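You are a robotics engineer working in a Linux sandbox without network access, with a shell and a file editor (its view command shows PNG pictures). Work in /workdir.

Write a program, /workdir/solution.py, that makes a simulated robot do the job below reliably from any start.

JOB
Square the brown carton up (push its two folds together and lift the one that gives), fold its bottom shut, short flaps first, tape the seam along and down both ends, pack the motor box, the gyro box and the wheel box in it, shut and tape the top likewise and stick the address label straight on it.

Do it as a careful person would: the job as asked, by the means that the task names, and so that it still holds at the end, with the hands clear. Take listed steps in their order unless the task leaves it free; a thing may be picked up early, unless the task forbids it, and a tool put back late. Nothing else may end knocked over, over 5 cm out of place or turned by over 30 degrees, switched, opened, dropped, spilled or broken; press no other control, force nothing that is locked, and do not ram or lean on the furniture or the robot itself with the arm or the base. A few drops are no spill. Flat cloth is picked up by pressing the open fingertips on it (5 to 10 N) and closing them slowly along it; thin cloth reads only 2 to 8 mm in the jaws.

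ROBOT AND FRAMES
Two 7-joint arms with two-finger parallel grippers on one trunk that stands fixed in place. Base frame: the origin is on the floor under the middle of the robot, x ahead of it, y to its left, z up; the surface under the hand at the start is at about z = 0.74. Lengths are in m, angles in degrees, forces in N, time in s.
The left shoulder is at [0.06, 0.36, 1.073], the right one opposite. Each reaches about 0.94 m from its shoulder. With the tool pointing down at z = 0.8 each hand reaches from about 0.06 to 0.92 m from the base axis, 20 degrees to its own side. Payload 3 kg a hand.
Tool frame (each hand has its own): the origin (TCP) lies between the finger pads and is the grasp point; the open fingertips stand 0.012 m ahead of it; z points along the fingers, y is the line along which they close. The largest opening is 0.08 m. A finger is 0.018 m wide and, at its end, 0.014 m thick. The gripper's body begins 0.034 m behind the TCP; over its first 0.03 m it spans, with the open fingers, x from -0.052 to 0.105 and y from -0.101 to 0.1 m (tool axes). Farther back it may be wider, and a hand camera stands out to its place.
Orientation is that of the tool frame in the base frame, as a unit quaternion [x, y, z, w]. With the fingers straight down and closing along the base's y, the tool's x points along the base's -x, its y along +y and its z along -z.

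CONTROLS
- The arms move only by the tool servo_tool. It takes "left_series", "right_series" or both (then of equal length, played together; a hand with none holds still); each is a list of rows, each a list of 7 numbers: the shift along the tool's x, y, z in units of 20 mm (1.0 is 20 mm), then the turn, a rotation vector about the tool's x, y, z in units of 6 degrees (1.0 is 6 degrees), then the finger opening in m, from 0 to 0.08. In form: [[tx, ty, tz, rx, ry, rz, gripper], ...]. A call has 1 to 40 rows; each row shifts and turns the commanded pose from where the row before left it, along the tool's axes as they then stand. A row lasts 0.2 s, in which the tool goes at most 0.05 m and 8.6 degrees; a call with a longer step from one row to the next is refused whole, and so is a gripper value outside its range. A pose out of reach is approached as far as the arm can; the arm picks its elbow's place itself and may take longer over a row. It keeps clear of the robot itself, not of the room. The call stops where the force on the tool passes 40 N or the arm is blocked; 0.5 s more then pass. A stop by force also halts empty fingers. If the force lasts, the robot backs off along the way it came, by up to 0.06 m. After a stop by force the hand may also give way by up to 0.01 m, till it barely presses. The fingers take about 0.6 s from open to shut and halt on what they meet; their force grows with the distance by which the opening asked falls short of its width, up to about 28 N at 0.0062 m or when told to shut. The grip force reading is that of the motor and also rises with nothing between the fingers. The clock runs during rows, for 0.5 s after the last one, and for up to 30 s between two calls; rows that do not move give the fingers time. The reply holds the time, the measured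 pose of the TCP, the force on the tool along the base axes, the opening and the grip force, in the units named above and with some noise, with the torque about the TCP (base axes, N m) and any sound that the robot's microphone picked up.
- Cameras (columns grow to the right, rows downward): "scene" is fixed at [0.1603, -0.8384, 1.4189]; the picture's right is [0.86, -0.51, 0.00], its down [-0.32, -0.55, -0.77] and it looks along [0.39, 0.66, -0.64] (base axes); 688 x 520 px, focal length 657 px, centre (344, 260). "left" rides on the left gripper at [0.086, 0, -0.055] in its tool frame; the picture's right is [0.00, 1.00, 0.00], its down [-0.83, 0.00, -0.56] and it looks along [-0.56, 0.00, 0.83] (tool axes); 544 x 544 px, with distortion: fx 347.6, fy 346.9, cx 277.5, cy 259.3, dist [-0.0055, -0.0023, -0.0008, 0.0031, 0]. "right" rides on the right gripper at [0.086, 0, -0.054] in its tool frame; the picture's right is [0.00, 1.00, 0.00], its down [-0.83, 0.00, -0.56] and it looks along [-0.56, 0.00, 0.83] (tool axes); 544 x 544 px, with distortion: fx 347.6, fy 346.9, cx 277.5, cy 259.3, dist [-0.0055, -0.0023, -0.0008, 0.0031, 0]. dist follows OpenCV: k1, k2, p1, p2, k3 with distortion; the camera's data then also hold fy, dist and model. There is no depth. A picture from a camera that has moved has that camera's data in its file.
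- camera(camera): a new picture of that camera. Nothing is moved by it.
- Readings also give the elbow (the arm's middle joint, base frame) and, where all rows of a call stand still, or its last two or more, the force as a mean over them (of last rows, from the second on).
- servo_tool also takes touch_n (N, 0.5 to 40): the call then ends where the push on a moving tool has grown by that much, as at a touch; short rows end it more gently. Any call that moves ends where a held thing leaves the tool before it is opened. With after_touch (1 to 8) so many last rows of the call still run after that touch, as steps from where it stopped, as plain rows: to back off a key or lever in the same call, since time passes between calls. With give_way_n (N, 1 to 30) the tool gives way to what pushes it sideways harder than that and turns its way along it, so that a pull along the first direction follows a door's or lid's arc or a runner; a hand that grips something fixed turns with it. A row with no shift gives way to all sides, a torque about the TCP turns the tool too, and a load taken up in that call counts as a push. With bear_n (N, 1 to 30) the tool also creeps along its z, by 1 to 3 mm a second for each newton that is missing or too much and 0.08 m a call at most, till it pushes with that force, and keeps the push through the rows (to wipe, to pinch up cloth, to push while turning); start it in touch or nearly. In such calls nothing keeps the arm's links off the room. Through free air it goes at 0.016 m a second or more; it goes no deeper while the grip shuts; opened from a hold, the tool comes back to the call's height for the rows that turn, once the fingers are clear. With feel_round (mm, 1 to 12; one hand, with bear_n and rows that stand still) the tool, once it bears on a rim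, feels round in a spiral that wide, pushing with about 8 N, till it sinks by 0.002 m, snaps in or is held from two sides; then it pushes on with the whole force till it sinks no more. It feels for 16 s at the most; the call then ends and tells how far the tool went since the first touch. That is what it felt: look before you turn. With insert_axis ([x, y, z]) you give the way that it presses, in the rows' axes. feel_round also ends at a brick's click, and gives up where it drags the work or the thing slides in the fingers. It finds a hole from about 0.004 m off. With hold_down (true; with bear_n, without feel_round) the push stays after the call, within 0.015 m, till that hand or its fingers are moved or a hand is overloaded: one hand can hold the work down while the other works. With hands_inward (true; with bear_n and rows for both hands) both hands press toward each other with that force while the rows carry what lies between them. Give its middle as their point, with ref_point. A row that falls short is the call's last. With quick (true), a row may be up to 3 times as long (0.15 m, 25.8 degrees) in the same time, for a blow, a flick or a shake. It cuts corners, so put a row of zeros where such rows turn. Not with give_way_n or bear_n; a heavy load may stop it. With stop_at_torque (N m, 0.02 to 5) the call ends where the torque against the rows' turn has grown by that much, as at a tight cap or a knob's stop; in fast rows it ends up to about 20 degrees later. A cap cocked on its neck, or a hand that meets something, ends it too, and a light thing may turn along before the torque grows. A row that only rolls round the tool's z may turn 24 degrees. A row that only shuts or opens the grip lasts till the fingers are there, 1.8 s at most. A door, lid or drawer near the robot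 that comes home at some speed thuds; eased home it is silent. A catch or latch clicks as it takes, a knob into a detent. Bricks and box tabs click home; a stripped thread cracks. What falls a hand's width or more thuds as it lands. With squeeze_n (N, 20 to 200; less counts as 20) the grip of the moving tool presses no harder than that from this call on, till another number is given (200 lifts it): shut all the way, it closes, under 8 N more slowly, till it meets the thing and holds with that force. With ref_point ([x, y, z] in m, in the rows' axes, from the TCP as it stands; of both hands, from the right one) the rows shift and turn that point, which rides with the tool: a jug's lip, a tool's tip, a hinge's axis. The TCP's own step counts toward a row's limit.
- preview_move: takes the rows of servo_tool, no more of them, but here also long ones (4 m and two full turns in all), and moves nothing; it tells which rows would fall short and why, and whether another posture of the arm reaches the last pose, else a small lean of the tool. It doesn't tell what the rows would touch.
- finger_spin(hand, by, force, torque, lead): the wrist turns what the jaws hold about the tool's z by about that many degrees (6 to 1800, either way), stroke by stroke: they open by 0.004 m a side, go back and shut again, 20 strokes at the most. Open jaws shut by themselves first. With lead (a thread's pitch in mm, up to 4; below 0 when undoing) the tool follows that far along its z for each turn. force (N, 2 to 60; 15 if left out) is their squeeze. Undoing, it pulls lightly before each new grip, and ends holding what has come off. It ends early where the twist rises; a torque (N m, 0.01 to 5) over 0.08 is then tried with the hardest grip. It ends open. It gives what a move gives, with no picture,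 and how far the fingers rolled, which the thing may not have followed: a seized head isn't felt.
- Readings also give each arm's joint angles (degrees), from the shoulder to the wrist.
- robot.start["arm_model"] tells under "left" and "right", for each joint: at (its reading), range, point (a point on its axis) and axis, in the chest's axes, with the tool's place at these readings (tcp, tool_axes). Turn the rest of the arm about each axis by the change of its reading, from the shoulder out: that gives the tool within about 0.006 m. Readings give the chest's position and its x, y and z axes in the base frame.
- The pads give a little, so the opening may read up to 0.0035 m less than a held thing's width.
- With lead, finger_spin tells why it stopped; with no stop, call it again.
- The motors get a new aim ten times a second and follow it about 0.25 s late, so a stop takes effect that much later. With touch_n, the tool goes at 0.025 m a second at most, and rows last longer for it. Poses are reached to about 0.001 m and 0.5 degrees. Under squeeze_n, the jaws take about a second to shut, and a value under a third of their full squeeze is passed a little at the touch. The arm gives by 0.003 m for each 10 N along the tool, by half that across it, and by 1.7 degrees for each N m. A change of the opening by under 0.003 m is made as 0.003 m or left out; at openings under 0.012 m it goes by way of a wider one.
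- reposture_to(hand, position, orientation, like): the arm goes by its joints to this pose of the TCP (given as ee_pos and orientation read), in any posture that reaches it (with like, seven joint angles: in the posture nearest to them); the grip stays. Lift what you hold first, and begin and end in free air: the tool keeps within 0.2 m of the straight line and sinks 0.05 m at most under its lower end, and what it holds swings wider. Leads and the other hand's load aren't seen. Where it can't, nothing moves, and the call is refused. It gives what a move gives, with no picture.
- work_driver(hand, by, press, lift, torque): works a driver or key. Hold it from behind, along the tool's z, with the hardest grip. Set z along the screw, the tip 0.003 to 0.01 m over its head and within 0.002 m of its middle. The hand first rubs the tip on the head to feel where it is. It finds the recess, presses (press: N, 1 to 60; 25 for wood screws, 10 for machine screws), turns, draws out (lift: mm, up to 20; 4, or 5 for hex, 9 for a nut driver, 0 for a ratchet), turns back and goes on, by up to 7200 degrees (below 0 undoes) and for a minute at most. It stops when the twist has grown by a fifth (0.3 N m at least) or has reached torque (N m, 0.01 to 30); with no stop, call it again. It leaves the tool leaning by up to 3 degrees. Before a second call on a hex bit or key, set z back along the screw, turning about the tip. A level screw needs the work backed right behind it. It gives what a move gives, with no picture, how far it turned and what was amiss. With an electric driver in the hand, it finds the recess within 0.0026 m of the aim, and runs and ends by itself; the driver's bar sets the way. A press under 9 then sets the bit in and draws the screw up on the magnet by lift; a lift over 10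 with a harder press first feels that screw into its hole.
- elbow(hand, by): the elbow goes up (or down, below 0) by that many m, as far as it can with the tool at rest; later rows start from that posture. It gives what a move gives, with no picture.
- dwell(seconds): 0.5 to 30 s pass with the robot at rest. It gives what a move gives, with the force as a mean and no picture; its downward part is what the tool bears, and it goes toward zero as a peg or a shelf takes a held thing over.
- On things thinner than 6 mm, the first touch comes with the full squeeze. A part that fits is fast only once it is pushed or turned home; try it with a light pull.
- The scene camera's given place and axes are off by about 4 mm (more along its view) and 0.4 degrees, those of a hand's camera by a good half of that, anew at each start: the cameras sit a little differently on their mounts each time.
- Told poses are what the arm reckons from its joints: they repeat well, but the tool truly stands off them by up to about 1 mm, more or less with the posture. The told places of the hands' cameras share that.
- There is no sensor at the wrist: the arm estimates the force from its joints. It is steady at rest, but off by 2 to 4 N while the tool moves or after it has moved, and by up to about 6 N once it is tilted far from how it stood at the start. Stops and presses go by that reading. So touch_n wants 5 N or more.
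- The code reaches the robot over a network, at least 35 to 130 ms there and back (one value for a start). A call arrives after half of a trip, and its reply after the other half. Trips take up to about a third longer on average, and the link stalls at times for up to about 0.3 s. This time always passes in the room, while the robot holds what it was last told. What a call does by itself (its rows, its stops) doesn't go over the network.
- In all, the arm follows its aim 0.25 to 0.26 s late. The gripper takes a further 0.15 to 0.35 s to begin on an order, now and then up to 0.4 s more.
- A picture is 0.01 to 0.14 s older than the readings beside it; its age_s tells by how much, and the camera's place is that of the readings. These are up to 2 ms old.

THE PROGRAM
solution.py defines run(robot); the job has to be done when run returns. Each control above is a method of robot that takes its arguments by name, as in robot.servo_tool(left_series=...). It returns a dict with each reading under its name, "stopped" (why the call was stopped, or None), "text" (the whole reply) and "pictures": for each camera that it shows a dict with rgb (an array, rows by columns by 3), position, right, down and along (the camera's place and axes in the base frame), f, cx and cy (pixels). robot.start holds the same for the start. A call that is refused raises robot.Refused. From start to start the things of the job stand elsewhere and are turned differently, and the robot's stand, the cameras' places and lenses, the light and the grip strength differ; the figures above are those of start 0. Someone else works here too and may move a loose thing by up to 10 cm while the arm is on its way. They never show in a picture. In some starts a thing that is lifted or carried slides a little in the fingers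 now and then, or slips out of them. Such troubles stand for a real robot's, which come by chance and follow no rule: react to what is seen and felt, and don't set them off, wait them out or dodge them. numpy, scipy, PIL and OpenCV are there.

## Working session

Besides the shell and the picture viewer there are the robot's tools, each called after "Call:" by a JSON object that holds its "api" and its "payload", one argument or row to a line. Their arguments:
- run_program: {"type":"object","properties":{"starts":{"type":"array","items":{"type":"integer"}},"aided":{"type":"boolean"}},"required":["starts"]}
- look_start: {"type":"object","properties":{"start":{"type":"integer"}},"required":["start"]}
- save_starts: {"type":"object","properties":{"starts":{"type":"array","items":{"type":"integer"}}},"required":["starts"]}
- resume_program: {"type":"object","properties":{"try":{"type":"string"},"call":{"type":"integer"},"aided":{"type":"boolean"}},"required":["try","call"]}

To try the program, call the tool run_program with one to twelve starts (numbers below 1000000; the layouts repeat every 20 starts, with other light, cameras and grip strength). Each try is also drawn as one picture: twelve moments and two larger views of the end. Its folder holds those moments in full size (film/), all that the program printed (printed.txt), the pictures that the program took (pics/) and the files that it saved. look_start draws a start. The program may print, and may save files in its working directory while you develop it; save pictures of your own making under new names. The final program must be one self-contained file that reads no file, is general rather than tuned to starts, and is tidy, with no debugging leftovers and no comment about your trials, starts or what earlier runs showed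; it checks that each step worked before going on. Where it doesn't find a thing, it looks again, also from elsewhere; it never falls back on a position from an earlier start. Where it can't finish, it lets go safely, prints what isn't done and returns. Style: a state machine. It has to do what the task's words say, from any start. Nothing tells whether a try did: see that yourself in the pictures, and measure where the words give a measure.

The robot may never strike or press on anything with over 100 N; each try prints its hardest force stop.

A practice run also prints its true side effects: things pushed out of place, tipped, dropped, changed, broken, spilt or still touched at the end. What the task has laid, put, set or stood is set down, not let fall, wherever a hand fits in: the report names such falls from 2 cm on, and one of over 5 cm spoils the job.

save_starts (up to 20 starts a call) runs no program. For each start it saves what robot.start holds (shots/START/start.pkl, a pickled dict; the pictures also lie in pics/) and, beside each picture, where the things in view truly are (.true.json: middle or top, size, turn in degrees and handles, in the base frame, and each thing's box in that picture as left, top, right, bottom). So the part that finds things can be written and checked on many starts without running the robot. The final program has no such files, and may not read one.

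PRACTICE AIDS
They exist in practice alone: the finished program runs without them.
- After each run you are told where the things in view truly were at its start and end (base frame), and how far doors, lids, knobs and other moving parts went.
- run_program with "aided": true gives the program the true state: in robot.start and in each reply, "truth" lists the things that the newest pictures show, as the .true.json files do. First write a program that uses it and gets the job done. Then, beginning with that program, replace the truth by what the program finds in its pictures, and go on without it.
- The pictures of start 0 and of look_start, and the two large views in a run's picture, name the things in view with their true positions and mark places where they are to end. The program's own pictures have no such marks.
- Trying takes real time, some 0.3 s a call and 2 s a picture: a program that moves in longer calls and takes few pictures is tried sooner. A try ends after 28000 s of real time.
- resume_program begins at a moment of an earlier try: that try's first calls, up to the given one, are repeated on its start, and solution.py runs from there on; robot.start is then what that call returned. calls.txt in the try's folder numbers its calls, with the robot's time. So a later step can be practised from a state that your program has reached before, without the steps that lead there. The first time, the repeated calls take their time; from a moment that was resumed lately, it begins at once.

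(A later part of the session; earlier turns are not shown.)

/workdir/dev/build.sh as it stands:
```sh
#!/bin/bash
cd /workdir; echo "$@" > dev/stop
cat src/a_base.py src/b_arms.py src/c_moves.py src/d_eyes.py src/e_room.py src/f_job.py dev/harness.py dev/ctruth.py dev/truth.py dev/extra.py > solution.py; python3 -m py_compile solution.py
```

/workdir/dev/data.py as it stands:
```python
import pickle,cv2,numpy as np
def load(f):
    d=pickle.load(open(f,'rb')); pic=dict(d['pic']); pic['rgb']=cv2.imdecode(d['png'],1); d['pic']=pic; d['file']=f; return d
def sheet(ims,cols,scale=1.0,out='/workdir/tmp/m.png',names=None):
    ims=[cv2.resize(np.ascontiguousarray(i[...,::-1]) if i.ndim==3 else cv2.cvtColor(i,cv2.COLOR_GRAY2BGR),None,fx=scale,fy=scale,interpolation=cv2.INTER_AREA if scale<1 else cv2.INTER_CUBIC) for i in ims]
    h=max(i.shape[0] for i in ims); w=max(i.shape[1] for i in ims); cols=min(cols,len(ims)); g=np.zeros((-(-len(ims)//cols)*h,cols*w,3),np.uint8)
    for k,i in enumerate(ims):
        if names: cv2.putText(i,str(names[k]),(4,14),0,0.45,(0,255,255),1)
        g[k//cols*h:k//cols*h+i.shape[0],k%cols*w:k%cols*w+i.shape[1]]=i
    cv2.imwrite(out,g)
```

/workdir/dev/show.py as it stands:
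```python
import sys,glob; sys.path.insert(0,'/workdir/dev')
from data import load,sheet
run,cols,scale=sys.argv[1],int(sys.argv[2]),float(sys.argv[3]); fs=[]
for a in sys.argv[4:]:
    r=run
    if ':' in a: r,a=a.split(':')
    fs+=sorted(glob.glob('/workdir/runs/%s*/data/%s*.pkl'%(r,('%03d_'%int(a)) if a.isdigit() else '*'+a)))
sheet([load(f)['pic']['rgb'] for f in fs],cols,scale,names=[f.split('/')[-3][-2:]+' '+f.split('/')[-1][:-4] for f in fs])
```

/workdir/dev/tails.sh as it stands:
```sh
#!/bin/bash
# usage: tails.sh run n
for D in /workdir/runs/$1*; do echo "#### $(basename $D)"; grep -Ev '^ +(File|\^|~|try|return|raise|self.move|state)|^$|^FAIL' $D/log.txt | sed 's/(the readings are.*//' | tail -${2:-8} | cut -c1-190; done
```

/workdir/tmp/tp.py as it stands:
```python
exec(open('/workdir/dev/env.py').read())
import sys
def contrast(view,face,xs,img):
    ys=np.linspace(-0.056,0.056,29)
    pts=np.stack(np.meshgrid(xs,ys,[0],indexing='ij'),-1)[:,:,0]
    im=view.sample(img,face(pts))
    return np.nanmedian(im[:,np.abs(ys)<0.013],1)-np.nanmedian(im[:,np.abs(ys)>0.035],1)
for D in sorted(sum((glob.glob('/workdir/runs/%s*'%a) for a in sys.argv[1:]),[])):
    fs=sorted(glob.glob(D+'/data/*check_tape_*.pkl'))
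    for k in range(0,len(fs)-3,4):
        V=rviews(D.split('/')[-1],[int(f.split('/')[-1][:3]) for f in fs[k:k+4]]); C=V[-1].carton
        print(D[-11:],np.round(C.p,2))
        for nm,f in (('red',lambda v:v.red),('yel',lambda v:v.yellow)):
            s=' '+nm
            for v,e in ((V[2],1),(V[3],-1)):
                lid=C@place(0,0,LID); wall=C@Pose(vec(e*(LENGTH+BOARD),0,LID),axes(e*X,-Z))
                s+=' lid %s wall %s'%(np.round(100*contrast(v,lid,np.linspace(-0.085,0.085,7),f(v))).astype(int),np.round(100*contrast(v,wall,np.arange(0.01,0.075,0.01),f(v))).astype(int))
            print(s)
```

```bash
        self.work(spot, [{RIGHT: label_press(0.03, -0.004, 35)}], step=0.004)
        arms.grip(LEFT, 0.008)
        self.fallback = self.press_label
        self.work(spot, [{LEFT: on_label(-0.045, 0.024, 52)}, {LEFT: on_label(-0.07, 0.03, 52)}], step=0.004)
        self.work(spot, [{LEFT: on_label(-0.12, 0.09, 52)}], step=0.02)
        self.work(spot, [{RIGHT: label_press(0.03, 0.03, 35)}], step=0.01)
        arms.park([LEFT])
        return self.press_label

    def press_label(self):
        spot = self.carton @ place(0, 0.032, LID)
        self.work(spot, [{RIGHT: label_press(0.033, 0.03)}])
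        for x in (0.033, 0.011, -0.011, -0.033):
            self.work(spot, [{RIGHT: label_press(x, z)} for z in (0.012, -0.004, -0.004, 0.012)], step=0.006)
        self.arms.park()
        return self.check_label

    def check_label(self):
        self.see_carton()
        self.look({RIGHT: above(self.carton.p)})
        self.done.add("stick the label on")
        return None


def run(robot):
    Job(robot).run()
E
cat > dev/truth.py <<'E'

SPY=[None]; QUAL=[0]
_fit=fit
def fit(*a):
    r=_fit(*a); QUAL[0]=r[1]; return r
def _wrap(name,report):
    f=globals()[name]
    def g(*a,**k):
        try: r=f(*a,**k)
        except Trouble as e: print('   %d %s: %s q%.2f'%(SPY[0].n,name,e,QUAL[0])); raise
        T={}
        for v in a[0]: T.update(getattr(v,'T',{}))
        print('   %d %s'%(SPY[0].n,report(r,T,*a)))
        return r
    globals()[name]=g
def _shape(P,T,views,shape,*a):
    n=shape.name; e=''
    try:
        if n=='carton': t=T['C']; Q=place(*t['centre'][:2],TABLE,t['yaw'])@place(0.069,0,0)
        elif n=='tape gun': t=T['red tape gun']; Q=place(*t['centre'][:2],GUN_HEIGHT,t['yaw'])@place(-0.0523,-0.0173,0)
        elif n=='label feeder': t=T['address label']; Q=place(*t['centre'][:2],0.815,t['yaw']+90)@place(0.038,0,0)
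        else: t=T[n]; Q=place(*t['centre'],t['yaw'])
        e='err '+perr(P,Q,shape.period)
    except KeyError: pass
    q=agreement(views,[(c,w,[P(p) for p in ps]) for c,w,ps in shape.layers])
    return '%s at %.3f %.3f %.0f %s q%.2f'%(n,*P.p[:2],P.yaw,e,q[0]/max(q[1],1))
def _tube(r,T,*a):
    e=''
    try: Q,sh=true_tube(T); e='err %s (%.1f)'%(perr(r[0],Q),sh)
    except Exception: pass
    return 'tube at %.3f %.3f %.0f shear %.1f %s q%.2f'%(*r[0].p[:2],r[0].yaw,r[1],e,QUAL[0])
def _carton(r,T,*a):
    e=''; fs=lambda d:' '.join('%.0f'%x for x in d.values())
    try: Q,fl=true_carton(T,r[0]); e='(%s) err %s sh %s'%(fs(fl),perr(r[0],Q),T.get('C left wall',{}).get('now'))
    except Exception: pass
    return 'carton at %.3f %.3f %.0f flaps %s %s q%.2f'%(*r[0].p[:2],r[0].yaw,fs(r[1]),e,QUAL[0])
_wrap('fit_shape',_shape); _wrap('find_tube',_tube); _wrap('find_carton',_carton); _wrap('is_taped',lambda r,*a:'taped %s'%r)
_picture=Job.picture
def picture(self,hand):
    v=_picture(self,hand); v.T=self.robot.last; return v
Job.picture=picture
_go=Roller.go
def go(self,*st):
    _go(self,*st); A=self.arms
    if VERB: print('   roller',A.robot.n,np.round(vec(*self.station)*[1e3,1e3,1]),'give',np.round(1e3*self.give(),1),'off %.1f %.1f'%(1e3*self.shift,1e3*self.slid),np.round(vec(*A.reading['right_ft_force'])@self.carton.R),A.gap(RIGHT))
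Roller.go=go
_leave=Roller.leave
def leave(self): print('   roller shift %.1f slid %.1f gap %.1f'%(1e3*self.shift,1e3*self.slid,1e3*self.arms.gap(RIGHT))); _leave(self)
Roller.leave=leave
_cc=Job.check_clamp
def cc(self):
    if self.arms.squeeze()<0.005: print('   squeeze %.1f'%(1e3*self.arms.squeeze()))
    _cc(self)
Job.check_clamp=cc
VERB=False
def run(robot):
    job=Job(Spy(robot)); SPY[0]=job.robot; job.robot.job=job; state=resume(job); first=state is not None; state=state or job.survey
    stop=open('/workdir/dev/stop').read().split()
    try:
        while state:
            if not first: mark(job,state.__name__)
            if state.__name__ in stop and not first: break
            first=False; n=sum(job.troubles.values())
            state=job.step(state)
            if sum(job.troubles.values())>n:
                peek(job,'scene','left','right'); joints(job)
                if 'trouble' in stop: break
        else: job.let_go()
    except Exception as e: print('FAIL',traceback.format_exc()[-700:])
    print('end',job.robot.n,job.arms.reading['time_s'],'not done:',[s for s in STEPS if s not in job.done])
E
python3 - <<'E'
s=open('/workdir/dev/harness.py').read()
s=s.replace("if not callable(f) or k=='preview_move': return f","if not callable(f) or k in('preview_move','Refused'): return f")
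s=s.replace("err=s.job.mount_errors.get(c),","err=s.job.mount_errors.get(c),white=s.job.whites.get(c),").replace("carton=tuple(getattr(s.job,'carton',()))","carton=tuple(s.job.carton or ())")
s=s.replace("snd=[r[k] for k in r if 'heard' in k and r[k]]","snd=[r[k] for k in r if 'heard' in k and r[k] and str(r[k]).replace('rip','').strip(', ')]")
s=s.replace("    if isinstance(o,dict): return {k:plain(v)","    if isinstance(o,Counter): return o\n    if isinstance(o,dict): return {k:plain(v)").replace("    if isinstance(o,dict): return {k:unplain(v)","    if isinstance(o,Counter): return o\n    if isinstance(o,dict): return {k:unplain(v)")
s=s.replace("    if name not in('tape',): job.arms.dwell(0.5); L=job.arms.reading\n","    job.arms.dwell(0.5); L=job.arms.reading\n")
open('/workdir/dev/harness.py','w').write(s)
s=open('/workdir/dev/env.py').read()
s=s.replace("v=View(p,H,d.get('gap',0.08));","v=View(p,H,d.get('gap',0.08),d.get('white')); v.rgb=p['rgb'];")
open('/workdir/dev/env.py','w').write(s)
E
echo > dev/extra.py; bash dev/build.sh trouble; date
```

```text
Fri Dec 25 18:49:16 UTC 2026
```

Call:
{"api": "run_program", "payload": {
  "starts": [40,42,43,44],
  "aided": true
}}

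```text
start 40: the program ran to its end; ended at 478 s after 221 calls; force stops 1, the hardest at 40 N; side effects: parcel motor is still touched; picture: runs/065_start40/film.png
truly, at the start (base frame, m): brown carton middle [0.479, -0.247, 0.742], turned -110.0 degrees; motor box middle [0.318, -0.075, 0.758], turned 129.0 degrees; brown carton inside top [0.443, -0.234, 0.811], turned -110.0 degrees; gyro box middle [0.344, 0.023, 0.753], turned 149.0 degrees; wheel box middle [0.497, -0.043, 0.755], turned 80.0 degrees; address label middle [0.575, -0.051, 0.815], turned -88.0 degrees; label feeder middle [0.613, -0.049, 0.777], turned -88.0 degrees; brown carton back bottom flap middle [0.358, -0.347, 0.75], turned to 0.0 degrees (shut 90.0, open 0.0); brown carton back wall middle [0.433, -0.374, 0.75], turned to 178.0 degrees (shut 90.0, open 0.0); brown carton right bottom flap middle [0.352, -0.374, 0.744], turned to -0.0 degrees (shut 90.0, open 0.0); brown carton back top flap middle [0.507, -0.401, 0.75], turned to 0.0 degrees (shut 90.0, open 0.0); brown carton front bottom flap middle [0.405, -0.22, 0.742], turned to 0.0 degrees (shut 90.0, open 0.0); brown carton left bottom flap middle [0.418, -0.195, 0.748], turned to 0.0 degrees (shut 90.0, open 0.0); brown carton left wall middle [0.488, -0.221, 0.748], turned to 2.0 degrees (shut 90.0, open 0.0); brown carton front top flap middle [0.553, -0.274, 0.742], turned to 0.0 degrees (shut 90.0, open 0.0); brown carton left top flap middle [0.559, -0.247, 0.748], turned to 0.0 degrees (shut 90.0, open 0.0)
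truly, at the end (base frame, m): brown carton middle [0.437, -0.192, 0.786], turned 18.0 degrees; motor box middle [0.41, -0.247, 0.978], turned 31.0 degrees; brown carton inside top [0.458, -0.258, 0.748], turned 18.0 degrees; gyro box middle [0.344, 0.023, 0.753], turned 149.0 degrees; wheel box middle [0.478, 0.024, 0.755], turned 94.0 degrees; address label middle [0.575, -0.051, 0.815], turned -88.0 degrees; brown carton left top flap middle [0.369, -0.287, 0.862], turned to -0.0 degrees (shut 90.0, open 0.0); brown carton front top flap middle [0.429, -0.168, 0.854], turned to -47.6 degrees (shut 90.0, open 0.0); brown carton right top flap middle [0.553, -0.227, 0.862], turned to -0.0 degrees (shut 90.0, open 0.0); brown carton back top flap middle [0.494, -0.346, 0.854], turned to -47.5 degrees (shut 90.0, open 0.0); brown carton left wall middle [0.369, -0.287, 0.786], turned to 87.1 degrees (shut 90.0, open 0.0); brown carton back wall middle [0.486, -0.322, 0.786], turned to 92.9 degrees (shut 90.0, open 0.0); brown carton right wall middle [0.553, -0.227, 0.786], turned to 87.1 degrees (shut 90.0, open 0.0); brown carton left bottom flap middle [0.401, -0.275, 0.746], turned to 90.0 degrees (shut 90.0, open 0.0); brown carton front bottom flap middle [0.447, -0.225, 0.742], turned to 90.3 degrees (shut 90.0, open 0.0); brown carton back bottom flap middle [0.475, -0.289, 0.742], turned to 90.0 degrees (shut 90.0, open 0.0)
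truly, parts that move: brown carton back bottom flap turns from 90 (shut) to 0 (open) degrees: 0 at the start, -1.7 to 90.4 on the way, 90 at the end; brown carton back wall turns from 90 (shut) to 0 (open) degrees: 178 at the start, 47.1 to 178 on the way, 92.9 at the end; brown carton right bottom flap turns from 90 (shut) to 0 (open) degrees: -0 at the start, -0 to 155.1 on the way, 90 at the end; brown carton back top flap turns from 90 (shut) to 0 (open) degrees: 0 at the start, -83.6 to 1.8 on the way, -47.5 at the end; brown carton front bottom flap turns from 90 (shut) to 0 (open) degrees: 0 at the start, -1.3 to 90.4 on the way, 90.3 at the end; brown carton left bottom flap turns from 90 (shut) to 0 (open) degrees: 0 at the start, 0 to 153.4 on the way, 90 at the end; brown carton left wall turns from 90 (shut) to 0 (open) degrees: 2 at the start, 2 to 132.9 on the way, 87.1 at the end; brown carton front top flap turns from 90 (shut) to 0 (open) degrees: 0 at the start, -83.8 to 1.2 on the way, -47.6 at the end

start 42: the program ran to its end; ended at 350 s after 168 calls; force stops 0; side effects: none; picture: runs/065_start42/film.png
truly, at the start (base frame, m): motor box middle [0.446, 0.088, 0.758], turned 33.0 degrees; brown carton inside top [0.501, -0.103, 0.811], turned -80.0 degrees; wheel box middle [0.644, 0.141, 0.755], turned 132.0 degrees; address label middle [0.699, 0.009, 0.815], turned -102.0 degrees; brown carton back top flap middle [0.641, -0.214, 0.75], turned to 0.0 degrees (shut 90.0, open 0.0); red tape gun middle [0.566, -0.394, 0.769], turned 18.0 degrees; brown carton back wall middle [0.563, -0.229, 0.75], turned to 178.0 degrees (shut 90.0, open 0.0); brown carton right bottom flap middle [0.495, -0.269, 0.744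], turned to -0.0 degrees (shut 90.0, open 0.0); brown carton back bottom flap middle [0.486, -0.243, 0.75], turned to 0.0 degrees (shut 90.0, open 0.0); brown carton front top flap middle [0.617, -0.082, 0.742], turned to 0.0 degrees (shut 90.0, open 0.0); brown carton left top flap middle [0.608, -0.055, 0.748], turned to 0.0 degrees (shut 90.0, open 0.0); label feeder middle [0.736, 0.001, 0.777], turned -102.0 degrees; brown carton left wall middle [0.534, -0.069, 0.748], turned to 2.0 degrees (shut 90.0, open 0.0); carton leaflet middle [0.926, -0.155, 0.873], turned -91.0 degrees; brown carton front bottom flap middle [0.461, -0.11, 0.742], turned to 0.0 degrees (shut 90.0, open 0.0); brown carton left bottom flap middle [0.46, -0.082, 0.748], turned to 0.0 degrees (shut 90.0, open 0.0)
truly, at the end (base frame, m): brown carton middle [0.497, -0.032, 0.853], turned -162.0 degrees; motor box middle [0.446, 0.088, 0.758], turned 33.0 degrees; brown carton inside top [0.518, -0.098, 0.892], turned -162.0 degrees; gyro box middle [0.455, 0.21, 0.753], turned 88.0 degrees; wheel box middle [0.644, 0.141, 0.755], turned 132.0 degrees; address label middle [0.699, 0.009, 0.815], turned -102.0 degrees; brown carton left bottom flap middle [0.574, -0.079, 0.891], turned to 94.3 degrees (shut 90.0, open 0.0); brown carton right bottom flap middle [0.456, -0.12, 0.893], turned to 91.0 degrees (shut 90.0, open 0.0); brown carton front bottom flap middle [0.508, -0.065, 0.897], turned to 90.5 degrees (shut 90.0, open 0.0); brown carton back bottom flap middle [0.523, -0.133, 0.898], turned to 90.2 degrees (shut 90.0, open 0.0); brown carton left wall middle [0.608, -0.07, 0.853], turned to 87.1 degrees (shut 90.0, open 0.0); brown carton right wall middle [0.423, -0.129,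 0.853], turned to 87.1 degrees (shut 90.0, open 0.0); brown carton back wall middle [0.533, -0.166, 0.853], turned to 92.9 degrees (shut 90.0, open 0.0); brown carton left top flap middle [0.608, -0.07, 0.778], turned to 0.0 degrees (shut 90.0, open 0.0); brown carton right top flap middle [0.423, -0.129, 0.778], turned to -0.0 degrees (shut 90.0, open 0.0); brown carton front top flap middle [0.497, -0.033, 0.774], turned to 0.9 degrees (shut 90.0, open 0.0)
truly, parts that move: brown carton back top flap turns from 90 (shut) to 0 (open) degrees: 0 at the start, -0.3 to 1.5 on the way, 0.9 at the end; brown carton back wall turns from 90 (shut) to 0 (open) degrees: 178 at the start, 48.7 to 178 on the way, 92.9 at the end; brown carton right bottom flap turns from 90 (shut) to 0 (open) degrees: -0 at the start, -0 to 152.2 on the way, 91 at the end; brown carton back bottom flap turns from 90 (shut) to 0 (open) degrees: 0 at the start, -1.6 to 90.5 on the way, 90.2 at the end; brown carton front top flap turns from 90 (shut) to 0 (open) degrees: 0 at the start, 0 to 1.3 on the way, 0.9 at the end; brown carton left top flap turns from 90 (shut) to 0 (open) degrees: 0 at the start, 0 to 0 on the way, 0 at the end; brown carton left wall turns from 90 (shut) to 0 (open) degrees: 2 at the start, 2 to 131.3 on the way, 87.1 at the end; brown carton front bottom flap turns from 90 (shut) to 0 (open) degrees: 0 at the start, -1.3 to 90.5 on the way, 90.5 at the end

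start 43: the program ran to its end; ended at 283 s after 133 calls; force stops 0; side effects: parcel back bottom is still touched; parcel front bottom is still touched; picture: runs/065_start43/film.png
truly, at the start (base frame, m): brown carton middle [0.412, -0.197, 0.742], turned -111.0 degrees; motor box middle [0.349, -0.014, 0.758], turned 5.0 degrees; brown carton inside top [0.376, -0.184, 0.811], turned -111.0 degrees; gyro box middle [0.351, 0.104, 0.753], turned -38.0 degrees; wheel box middle [0.46, 0.069, 0.755], turned 69.0 degrees; address label middle [0.558, -0.007, 0.815], turned -116.0 degrees; brown carton back top flap middle [0.438, -0.351, 0.75], turned to 0.0 degrees (shut 90.0, open 0.0); brown carton back wall middle [0.364, -0.323, 0.75], turned to 178.0 degrees (shut 90.0, open 0.0); brown carton front top flap middle [0.486, -0.225, 0.742], turned to 0.0 degrees (shut 90.0, open 0.0); brown carton left top flap middle [0.492, -0.198, 0.748], turned to 0.0 degrees (shut 90.0, open 0.0); label feeder middle [0.592, -0.023, 0.777], turned -116.0 degrees; red tape gun middle [0.437, -0.499, 0.769], turned -7.0 degrees; brown carton left wall middle [0.422, -0.171, 0.748], turned to 2.0 degrees (shut 90.0, open 0.0); brown carton back bottom flap middle [0.29, -0.295, 0.75], turned to 0.0 degrees (shut 90.0, open 0.0); brown carton right bottom flap middle [0.284, -0.323, 0.744], turned to -0.0 degrees (shut 90.0, open 0.0); brown carton front bottom flap middle [0.338, -0.169, 0.742], turned to 0.0 degrees (shut 90.0, open 0.0)
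truly, at the end (base frame, m): brown carton middle [0.505, -0.138, 0.853], turned -169.0 degrees; motor box middle [0.349, -0.014, 0.758], turned 5.0 degrees; brown carton inside top [0.518, -0.206, 0.892], turned -169.0 degrees; gyro box middle [0.351, 0.104, 0.753], turned -38.0 degrees; wheel box middle [0.457, 0.069, 0.755], turned 86.0 degrees; address label middle [0.558, -0.007, 0.815], turned -116.0 degrees; brown carton right bottom flap middle [0.454, -0.22, 0.893], turned to 91.2 degrees (shut 90.0, open 0.0); brown carton back bottom flap middle [0.518, -0.241, 0.9], turned to 86.1 degrees (shut 90.0, open 0.0); brown carton front bottom flap middle [0.511, -0.171, 0.899], turned to 87.0 degrees (shut 90.0, open 0.0); brown carton right wall middle [0.42, -0.225, 0.853], turned to 87.1 degrees (shut 90.0, open 0.0); red tape gun middle [0.435, -0.498, 0.769], turned -8.0 degrees; brown carton back wall middle [0.525, -0.275, 0.853], turned to 92.9 degrees (shut 90.0, open 0.0); brown carton right top flap middle [0.42, -0.225, 0.778], turned to -0.0 degrees (shut 90.0, open 0.0); brown carton front top flap middle [0.505, -0.138, 0.774], turned to 1.4 degrees (shut 90.0, open 0.0); new propeller middle [0.449, -0.66, 0.765], turned 0.0 degrees; brown carton left top flap middle [0.61, -0.188, 0.778], turned to 0.0 degrees (shut 90.0, open 0.0)
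truly, parts that move: brown carton back top flap turns from 90 (shut) to 0 (open) degrees: 0 at the start, 0 to 1.5 on the way, 1.2 at the end; brown carton back wall turns from 90 (shut) to 0 (open) degrees: 178 at the start, 48.7 to 178 on the way, 92.9 at the end; brown carton front top flap turns from 90 (shut) to 0 (open) degrees: 0 at the start, -0.2 to 1.6 on the way, 1.4 at the end; brown carton left top flap turns from 90 (shut) to 0 (open) degrees: 0 at the start, 0 to 0 on the way, 0 at the end; brown carton left wall turns from 90 (shut) to 0 (open) degrees: 2 at the start, 2 to 131.3 on the way, 87.1 at the end; brown carton back bottom flap turns from 90 (shut) to 0 (open) degrees: 0 at the start, -1.5 to 90.5 on the way, 86.1 at the end; brown carton right bottom flap turns from 90 (shut) to 0 (open) degrees: -0 at the start, -0 to 153.6 on the way, 91.2 at the end; brown carton front bottom flap turns from 90 (shut) to 0 (open) degrees: 0 at the start, -1.3 to 90.5 on the way, 87 at the end

start 44: the program ran to its end; ended at 369 s after 177 calls; force stops 0; side effects: none; picture: runs/065_start44/film.png
truly, at the start (base frame, m): brown carton middle [0.567, -0.225, 0.742], turned 3.0 degrees; motor box middle [0.533, 0.113, 0.758], turned 100.0 degrees; brown carton inside top [0.569, -0.264, 0.811], turned 3.0 degrees; gyro box middle [0.774, 0.15, 0.753], turned 80.0 degrees; wheel box middle [0.549, -0.044, 0.755], turned -82.0 degrees; address label middle [0.743, 0.022, 0.815], turned -113.0 degrees; label feeder middle [0.778, 0.007, 0.777], turned -113.0 degrees; brown carton left bottom flap middle [0.543, -0.302, 0.748], turned to 0.0 degrees (shut 90.0, open 0.0); brown carton front bottom flap middle [0.571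, -0.304, 0.742], turned to 0.0 degrees (shut 90.0, open 0.0); red tape gun middle [0.667, -0.449, 0.769], turned 15.0 degrees; brown carton left wall middle [0.539, -0.226, 0.748], turned to 2.0 degrees (shut 90.0, open 0.0); brown carton back bottom flap middle [0.706, -0.297, 0.75], turned to 0.0 degrees (shut 90.0, open 0.0); new propeller middle [0.599, -0.61, 0.765], turned 0.0 degrees; brown carton left top flap middle [0.535, -0.151, 0.748], turned to 0.0 degrees (shut 90.0, open 0.0); brown carton back wall middle [0.701, -0.218, 0.75], turned to 178.0 degrees (shut 90.0, open 0.0); brown carton front top flap middle [0.563, -0.146, 0.742], turned to 0.0 degrees (shut 90.0, open 0.0)
truly, at the end (base frame, m): brown carton middle [0.555, -0.099, 0.853], turned -180.0 degrees; motor box middle [0.533, 0.113, 0.758], turned 100.0 degrees; brown carton inside top [0.556, -0.168, 0.892], turned -180.0 degrees; gyro box middle [0.774, 0.15, 0.753], turned 80.0 degrees; wheel box middle [0.629, 0.065, 0.755], turned -67.0 degrees; address label middle [0.743, 0.022, 0.815], turned -113.0 degrees; brown carton front bottom flap middle [0.555, -0.134, 0.897], turned to 90.5 degrees (shut 90.0, open 0.0); brown carton right bottom flap middle [0.494, -0.169, 0.892], turned to 92.4 degrees (shut 90.0, open 0.0); brown carton left bottom flap middle [0.619, -0.168, 0.892], turned to 92.1 degrees (shut 90.0, open 0.0); brown carton back bottom flap middle [0.557, -0.203, 0.897], turned to 90.3 degrees (shut 90.0, open 0.0); brown carton right wall middle [0.459, -0.169, 0.853], turned to 90.4 degrees (shut 90.0, open 0.0); brown carton back wall middle [0.557, -0.238, 0.853], turned to 89.6 degrees (shut 90.0, open 0.0); brown carton left wall middle [0.653, -0.168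, 0.853], turned to 90.4 degrees (shut 90.0, open 0.0); brown carton front top flap middle [0.555, -0.1, 0.774], turned to 1.2 degrees (shut 90.0, open 0.0); brown carton right top flap middle [0.459, -0.169, 0.778], turned to 0.0 degrees (shut 90.0, open 0.0); brown carton left top flap middle [0.653, -0.168, 0.778], turned to -0.0 degrees (shut 90.0, open 0.0)
truly, parts that move: brown carton left bottom flap turns from 90 (shut) to 0 (open) degrees: 0 at the start, 0 to 154.5 on the way, 92.1 at the end; brown carton front bottom flap turns from 90 (shut) to 0 (open) degrees: 0 at the start, -1.4 to 90.5 on the way, 90.5 at the end; brown carton left wall turns from 90 (shut) to 0 (open) degrees: 2 at the start, 2 to 133.6 on the way, 90.4 at the end; brown carton back bottom flap turns from 90 (shut) to 0 (open) degrees: 0 at the start, -1.6 to 90.5 on the way, 90.3 at the end; brown carton left top flap turns from 90 (shut) to 0 (open) degrees: 0 at the start, 0 to 0 on the way, -0 at the end; brown carton back wall turns from 90 (shut) to 0 (open) degrees: 178 at the start, 46.4 to 178 on the way, 89.6 at the end; brown carton front top flap turns from 90 (shut) to 0 (open) degrees: 0 at the start, 0 to 1.8 on the way, 1.2 at the end; brown carton back top flap turns from 90 (shut) to 0 (open) degrees: 0 at the start, -0.4 to 1.2 on the way, 0.2 at the end
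```

```bash
cd /workdir; bash dev/tails.sh 065 14
```

```text
#### 065_start40
== splay call 196 t=425
   199 carton at 0.463 -0.257 18 flaps -2 -2 0 0 (-0 -0 -0 1) err   1.4   2.1   0.1 sh 87.1 q0.95
== pack call 206 t=455
   209 carton at 0.462 -0.254 18 flaps -2 -2 -47 -49 (-0 -0 -48 -48) err   1.6   2.4   0.4 sh 87.1 q0.94
   212 motor box at 0.312 -0.068 136 err   0.8   0.9   0.6 q0.21
   214 motor box at 0.314 -0.069 135 err  -0.9   0.1   0.1 q0.92
   STOP 217 stopped in row 21 (left hand): the force on the tool passed its limit at 40 N 
   NOTE 217 ['left hand out of reach, approached as far as the arm can: row 20 (row 20: the arm would meet the other arm; short by 0.012 m and 6.0 degrees)']
   NOTE 218 ['left hand out of reach, approached as far as the arm can: row 2 (row 2: the arm would meet the other arm; short by 0.009 m and 5.0 degrees)']
pack: the left hand fell short
  221 t=478  l[0.421 -0.240 0.998] F[2 8 -1] g47.4 j4=86| r[0.460 -0.422 1.081] F[-1 -6 2] g80.0 j4=143|  bbf=90 btf=-47.5 fbf=90.3 ftf=-47.6 lbf=90 lw=87.1 | C [0.437, -0.192, 0.786] yaw 18
      l [ 27  37  41  86 -25  66 -76] elbow [0.25 0.2  1.29]
      r [-17 -26   8 143   4  63 -12] elbow [ 0.   -0.33  1.39]
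end 221 477.6 not done: ['pack the motor box', 'pack the gyro box', 'pack the wheel box', 'fold the top shut', 'tape the top', 'stick the label on']
#### 065_start42
== tape call 121 t=270
   SOUND 142 ['snap']
   roller shift 2.0 slid 0.0 gap 22.2
== put_gun_back call 145 t=322
== check_tape call 153 t=339
   156 carton at 0.515 -0.100 18 flaps 90 90 90 90 (94 91 90 90) err  -0.7  -1.3   0.2 sh 87.1 q0.94
   159 taped False
   162 taped False
   165 taped False
check_tape: the tape does not hold the seam from end to end
  168 t=350  l[0.596 0.053 1.081] F[0 -1 -0] g80.0 j4=102| r[0.433 -0.256 1.081] F[-1 2 1] g79.8 j4=155|  bbf=90.2 fbf=90.5 lbf=94.3 lw=87.1 rbf=91 | C [0.497, -0.032, 0.853] yaw -162.0 tilt
      l [  24   13    0  102   24   69 -103] elbow [0.2  0.3  1.36]
      r [  6 -36   4 155  26  50 -68] elbow [-0.06 -0.37  1.38]
end 168 349.9 not done: ['tape the bottom', 'pack the motor box', 'pack the gyro box', 'pack the wheel box', 'fold the top shut', 'tape the top', 'stick the label on']
#### 065_start43
   94 carton at 0.516 -0.207 16 flaps -2 -2 0 0 (0 0 0 -0) err   1.7   1.2   0.9 sh 85.7 q0.94
== fold_short_flaps call 95 t=196
== fold_long_flaps call 107 t=232
   110 carton at 0.517 -0.207 11 flaps 60 60 0 0 (99 99 -1 -1) err   2.0   2.5   0.9 sh 87.1 q0.96
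== take_gun call 119 t=262
   122 carton at 0.517 -0.205 12 flaps 58 72 54 54 (94 91 51 51) err   2.2   1.7   1.3 sh 87.1 q0.92
   125 tape gun at 0.385 -0.509 -7 err   1.4   1.0  -0.1 q0.94
   127 tape gun at 0.385 -0.510 -7 err   2.0   0.5   0.0 q0.88
   STOP 130 stopped in row 3 (right hand): the held thing left the tool; the commanded pose is now the measured one
take_gun: a thing has slipped out of the fingers
  133 t=283  l[0.460 -0.222 0.917] F[-1 0 6] g60.1 j4=109| r[0.384 -0.509 0.819] F[-0 0 -0] g0.0 j4=163|  bbf=86.1 fbf=87 lbf=93.9 lw=87.1 rbf=91.2 | C [0.505, -0.138, 0.853] yaw -169.0 tilt
      l [ 45  30   9 109 -47  16  56] elbow [0.21 0.19 1.31]
      r [-23   4  -2 163   0  12 -18] elbow [ 0.16 -0.4   1.38]
end 133 282.6 not done: ['tape the bottom', 'pack the motor box', 'pack the gyro box', 'pack the wheel box', 'fold the top shut', 'tape the top', 'stick the label on']
#### 065_start44
== tape call 129 t=286
   SOUND 151 ['snap']
   roller shift 0.7 slid 0.0 gap 22.0
== put_gun_back call 154 t=339
== check_tape call 162 t=357
   165 carton at 0.556 -0.170 1 flaps 90 90 90 90 (92 92 90 90) err   0.4  -1.6   1.0 sh 90.4 q0.96
   168 taped False
   171 taped False
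   174 taped False
check_tape: the tape does not hold the seam from end to end
  177 t=368  l[0.648 -0.030 1.082] F[-0 0 0] g79.9 j4=69| r[0.433 -0.294 1.082] F[1 1 1] g79.9 j4=159|  bbf=90.3 fbf=90.5 lbf=92.1 lw=90.4 rbf=92.4 | C [0.555, -0.099, 0.853] yaw -180.0 tilt
      l [  20   34   12   69   15   84 -108] elbow [0.29 0.26 1.29]
      r [ -1 -40   6 159  25  47 -55] elbow [-0.08 -0.35  1.37]
end 177 368.2 not done: ['tape the bottom', 'pack the motor box', 'pack the gyro box', 'pack the wheel box', 'fold the top shut', 'tape the top', 'stick the label on']
```

```bash
cd /workdir && python3 tmp/tp.py 065_start42 065_start44 2>&1 | head -8;  python3 dev/show.py 065 4 0.9 065_start42:158 065_start42:159 065_start44:167 065_start44:168 065_start40:212 065_start40:214 065_start43:125 065_start43:127
```

```text
065_start42 [ 0.51 -0.1   0.85]
 red lid [11 13 16 20 21 20 19] wall [1 0 0 1 0 0 0] lid [10 18 21 21 21 21 21] wall [14 12  9  7  5  4  0]
 yel lid [ 5 12 21 38 44 43 36] wall [3 0 0 0 0 1 0] lid [ 6 30 51 56 54 51 53] wall [16  5 -1 -7 -8  2  2]
065_start42 [ 0.51 -0.1   0.85]
 red lid [14 18 20 21 20 20 17] wall [5 0 0 0 0 0 1] lid [13 18 21 21 21 21 21] wall [5 4 3 1 0 1 2]
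 yel lid [12 30 44 49 48 39 26] wall [12  2  1  0  1  1  0] lid [13 33 49 56 55 50 52] wall [ -2 -10 -14 -14 -17  -5   0]
065_start44 [ 0.56 -0.17  0.85]
 red lid [ 0 13 14 18 20 20 20] wall [-4 -4 -3 -4 -4 -2  1] lid [-1 20 21 21 20 20 21] wall [ 0 -1  0  0  0  1  0]
```

View /workdir/tmp/m.png

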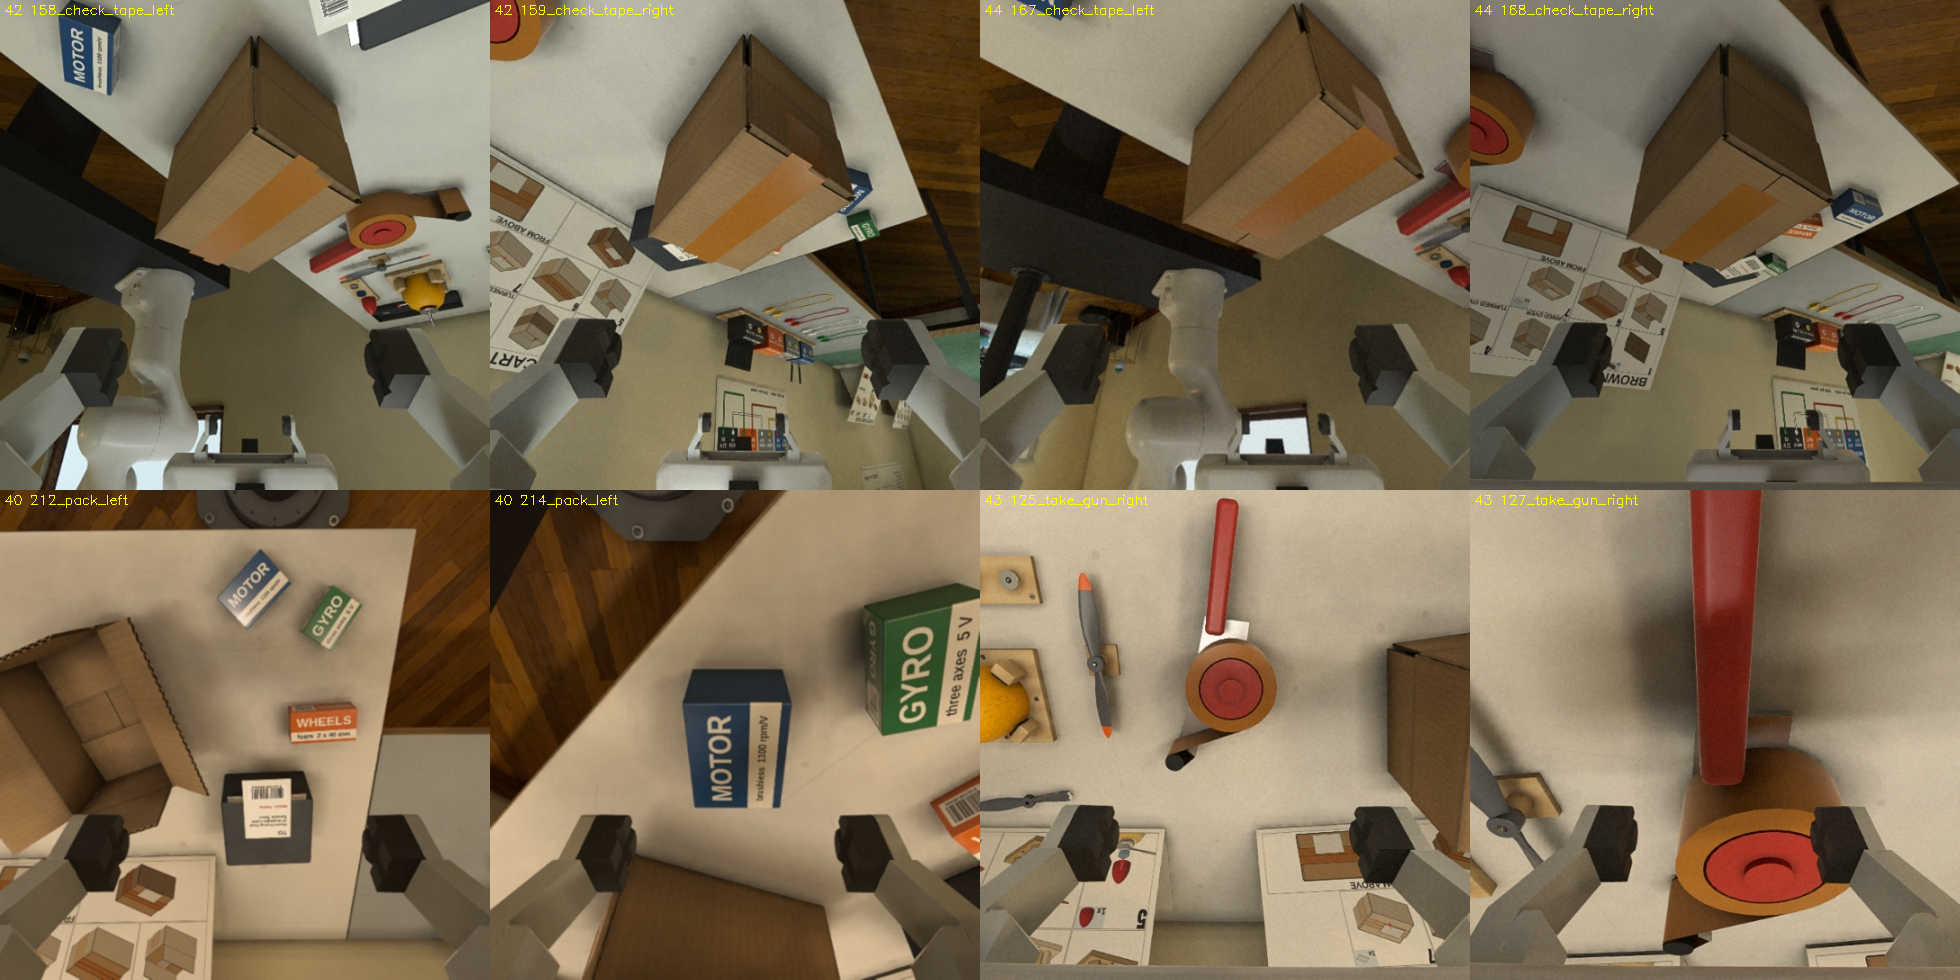

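```bash
cd /workdir && sed -i 's/^VERB=False/VERB=True/' dev/truth.py; sed -i "s/ and str(r\[k\]).replace('rip','').strip(', ')\]/ and (VERB or str(r[k]).replace('rip','').strip(', '))]/" dev/harness.py; bash dev/build.sh trouble turn_over; sed -n 1,200p dev/e16.py | cut -c1-200; grep -n "tape\|snap" dev/e1[345].py | cut -c1-160 | head -30
```

```text
def roll(b,pts,m,step=0.008,turn=3):
    out=[]
    for (c0,a0),(c1,a1) in zip(pts,pts[1:]):
        n=max(1,math.ceil(max(np.linalg.norm(c1-c0)/step,abs(a1-a0)/turn)))
        out+=[gun_at(c0+(c1-c0)*k/n,a0+(a1-a0)*k/n,m)[:2]+(0,) for k in range(1,n+1)]
    return b.play({'right':out})
def run(robot):
    b=boot(robot); c,ex=b.S['c'],b.S['ex']; ey=np.cross(Z,ex)
    far=V(c[0],c[1],0.902)+ex*0.0985; near=far-0.197*ex
    roll(b,[(near+0.009*Z+0.06*ex,15),(near+0.009*Z+0.03*ex,-20),(near+0.009*Z,-42)],-ex); b.show('end'); print(b.last['right_joint angles'])
    roll(b,[(near+0.009*(-ex*sin(t)+Z*cos(t)),-42-t/18) for t in range(0,91,15)],-ex); b.show('corner')
    roll(b,[(near-0.009*ex,-47),(near-0.008*ex-0.025*Z,-47)],-ex,0.005); b.show('down')
    roll(b,[(near-0.008*ex-0.025*Z,-47),(near-0.008*ex-0.06*Z,-47)],-ex,0.005); b.show('down')
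    print(b.last['right_joint angles']); cart(b); mark(b,'down')
    p=near-0.008*ex-0.06*Z; last=-47
    for a in (-42,-37,-32,-27,-22,-17):
        roll(b,[(p,last),(p,a)],-ex,turn=2); last=a; b.show('tilt %d'%a)
    b.pic('scene'); b.pic('right')
    for k in range(1,5):
        b.moves({'right':[gun_at(p-0.01*k*ex,a,-ex)]},step=0.005); b.show('away')
    cart(b)
```

Call:
{"api": "resume_program", "payload": {
  "try": "065_start44",
  "call": 129,
  "aided": true
}}

```text
start 44: the program ran to its end; ended at 364 s after 46 calls; force stops 0; side effects: none; picture: runs/066_start44/film.png
truly, at the start (base frame, m): brown carton middle [0.567, -0.225, 0.742], turned 3.0 degrees; motor box middle [0.533, 0.113, 0.758], turned 100.0 degrees; brown carton inside top [0.569, -0.264, 0.811], turned 3.0 degrees; gyro box middle [0.774, 0.15, 0.753], turned 80.0 degrees; wheel box middle [0.549, -0.044, 0.755], turned -82.0 degrees; address label middle [0.743, 0.022, 0.815], turned -113.0 degrees; label feeder middle [0.778, 0.007, 0.777], turned -113.0 degrees; brown carton left bottom flap middle [0.543, -0.302, 0.748], turned to 0.0 degrees (shut 90.0, open 0.0); brown carton front bottom flap middle [0.571, -0.304, 0.742], turned to 0.0 degrees (shut 90.0, open 0.0); red tape gun middle [0.667, -0.449, 0.769], turned 15.0 degrees; brown carton left wall middle [0.539, -0.226, 0.748], turned to 2.0 degrees (shut 90.0, open 0.0); brown carton back bottom flap middle [0.706, -0.297, 0.75], turned to 0.0 degrees (shut 90.0, open 0.0); new propeller middle [0.599, -0.61, 0.765], turned 0.0 degrees; brown carton left top flap middle [0.535, -0.151, 0.748], turned to 0.0 degrees (shut 90.0, open 0.0); brown carton back wall middle [0.701, -0.218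, 0.75], turned to 178.0 degrees (shut 90.0, open 0.0); brown carton front top flap middle [0.563, -0.146, 0.742], turned to 0.0 degrees (shut 90.0, open 0.0)
truly, at the end (base frame, m): brown carton middle [0.555, -0.1, 0.853], turned -179.0 degrees; motor box middle [0.533, 0.113, 0.758], turned 100.0 degrees; brown carton inside top [0.556, -0.169, 0.892], turned -179.0 degrees; gyro box middle [0.774, 0.15, 0.753], turned 80.0 degrees; wheel box middle [0.629, 0.065, 0.755], turned -67.0 degrees; address label middle [0.743, 0.022, 0.815], turned -113.0 degrees; brown carton front bottom flap middle [0.555, -0.134, 0.897], turned to 90.5 degrees (shut 90.0, open 0.0); brown carton right bottom flap middle [0.494, -0.169, 0.892], turned to 92.4 degrees (shut 90.0, open 0.0); brown carton left bottom flap middle [0.619, -0.168, 0.892], turned to 92.1 degrees (shut 90.0, open 0.0); brown carton back bottom flap middle [0.557, -0.204, 0.897], turned to 90.3 degrees (shut 90.0, open 0.0); brown carton right wall middle [0.459, -0.17, 0.853], turned to 90.4 degrees (shut 90.0, open 0.0); brown carton left wall middle [0.653, -0.168, 0.853], turned to 90.4 degrees (shut 90.0, open 0.0); brown carton back wall middle [0.558, -0.238, 0.853], turned to 89.6 degrees (shut 90.0, open 0.0); brown carton front top flap middle [0.555, -0.1, 0.774], turned to 1.0 degrees (shut 90.0, open 0.0); brown carton right top flap middle [0.459, -0.17, 0.778], turned to 0.0 degrees (shut 90.0, open 0.0); brown carton left top flap middle [0.653, -0.168, 0.778], turned to -0.0 degrees (shut 90.0, open 0.0)
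truly, parts that move: brown carton left bottom flap turns from 90 (shut) to 0 (open) degrees: 0 at the start, 0 to 154.5 on the way, 92.1 at the end; brown carton front bottom flap turns from 90 (shut) to 0 (open) degrees: 0 at the start, -1.4 to 90.5 on the way, 90.5 at the end; brown carton left wall turns from 90 (shut) to 0 (open) degrees: 2 at the start, 2 to 133.6 on the way, 90.4 at the end; brown carton back bottom flap turns from 90 (shut) to 0 (open) degrees: 0 at the start, -1.6 to 90.5 on the way, 90.3 at the end; brown carton left top flap turns from 90 (shut) to 0 (open) degrees: 0 at the start, 0 to 0 on the way, -0 at the end; brown carton back wall turns from 90 (shut) to 0 (open) degrees: 178 at the start, 46.4 to 178 on the way, 89.6 at the end; brown carton front top flap turns from 90 (shut) to 0 (open) degrees: 0 at the start, -0.1 to 1.8 on the way, 1 at the end; brown carton back top flap turns from 90 (shut) to 0 (open) degrees: 0 at the start, -0.4 to 1.4 on the way, 0.4 at the end
```

Call:
{"api": "resume_program", "payload": {
  "try": "065_start42",
  "call": 121,
  "aided": true
}}

```text
start 42: the program ran to its end; ended at 347 s after 40 calls; force stops 0; side effects: none; picture: runs/067_start42/film.png
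truly, at the start (base frame, m): motor box middle [0.446, 0.088, 0.758], turned 33.0 degrees; brown carton inside top [0.501, -0.103, 0.811], turned -80.0 degrees; wheel box middle [0.644, 0.141, 0.755], turned 132.0 degrees; address label middle [0.699, 0.009, 0.815], turned -102.0 degrees; brown carton back top flap middle [0.641, -0.214, 0.75], turned to 0.0 degrees (shut 90.0, open 0.0); red tape gun middle [0.566, -0.394, 0.769], turned 18.0 degrees; brown carton back wall middle [0.563, -0.229, 0.75], turned to 178.0 degrees (shut 90.0, open 0.0); brown carton right bottom flap middle [0.495, -0.269, 0.744], turned to -0.0 degrees (shut 90.0, open 0.0); brown carton back bottom flap middle [0.486, -0.243, 0.75], turned to 0.0 degrees (shut 90.0, open 0.0); brown carton front top flap middle [0.617, -0.082, 0.742], turned to 0.0 degrees (shut 90.0, open 0.0); brown carton left top flap middle [0.608, -0.055, 0.748], turned to 0.0 degrees (shut 90.0, open 0.0); label feeder middle [0.736, 0.001, 0.777], turned -102.0 degrees; brown carton left wall middle [0.534, -0.069, 0.748], turned to 2.0 degrees (shut 90.0, open 0.0); carton leaflet middle [0.926, -0.155, 0.873], turned -91.0 degrees; brown carton front bottom flap middle [0.461, -0.11, 0.742], turned to 0.0 degrees (shut 90.0, open 0.0); brown carton left bottom flap middle [0.46, -0.082, 0.748], turned to 0.0 degrees (shut 90.0, open 0.0)
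truly, at the end (base frame, m): brown carton middle [0.497, -0.032, 0.853], turned -162.0 degrees; motor box middle [0.446, 0.088, 0.758], turned 33.0 degrees; brown carton inside top [0.519, -0.098, 0.892], turned -162.0 degrees; gyro box middle [0.455, 0.21, 0.753], turned 88.0 degrees; wheel box middle [0.644, 0.141, 0.755], turned 132.0 degrees; address label middle [0.699, 0.009, 0.815], turned -102.0 degrees; brown carton right bottom flap middle [0.456, -0.12, 0.893], turned to 91.0 degrees (shut 90.0, open 0.0); brown carton left bottom flap middle [0.575, -0.079, 0.891], turned to 94.3 degrees (shut 90.0, open 0.0); brown carton front bottom flap middle [0.508, -0.065, 0.897], turned to 90.5 degrees (shut 90.0, open 0.0); brown carton back bottom flap middle [0.523, -0.133, 0.898], turned to 90.2 degrees (shut 90.0, open 0.0); brown carton right wall middle [0.423, -0.129, 0.853], turned to 87.1 degrees (shut 90.0, open 0.0); brown carton left wall middle [0.608, -0.07, 0.853], turned to 87.1 degrees (shut 90.0, open 0.0); brown carton back wall middle [0.534, -0.166, 0.853], turned to 92.9 degrees (shut 90.0, open 0.0); brown carton right top flap middle [0.423, -0.129, 0.778], turned to -0.0 degrees (shut 90.0, open 0.0); brown carton left top flap middle [0.608, -0.07, 0.778], turned to 0.0 degrees (shut 90.0, open 0.0); label feeder middle [0.736, 0.001, 0.777], turned -102.0 degrees
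truly, parts that move: brown carton back top flap turns from 90 (shut) to 0 (open) degrees: 0 at the start, -0.4 to 1.8 on the way, 1 at the end; brown carton back wall turns from 90 (shut) to 0 (open) degrees: 178 at the start, 48.7 to 178 on the way, 92.9 at the end; brown carton right bottom flap turns from 90 (shut) to 0 (open) degrees: -0 at the start, -0 to 152.2 on the way, 91 at the end; brown carton back bottom flap turns from 90 (shut) to 0 (open) degrees: 0 at the start, -1.6 to 90.5 on the way, 90.2 at the end; brown carton front top flap turns from 90 (shut) to 0 (open) degrees: 0 at the start, 0 to 1.4 on the way, 0.8 at the end; brown carton left top flap turns from 90 (shut) to 0 (open) degrees: 0 at the start, 0 to 0 on the way, 0 at the end; brown carton left wall turns from 90 (shut) to 0 (open) degrees: 2 at the start, 2 to 131.3 on the way, 87.1 at the end; brown carton front bottom flap turns from 90 (shut) to 0 (open) degrees: 0 at the start, -1.3 to 90.5 on the way, 90.5 at the end
```

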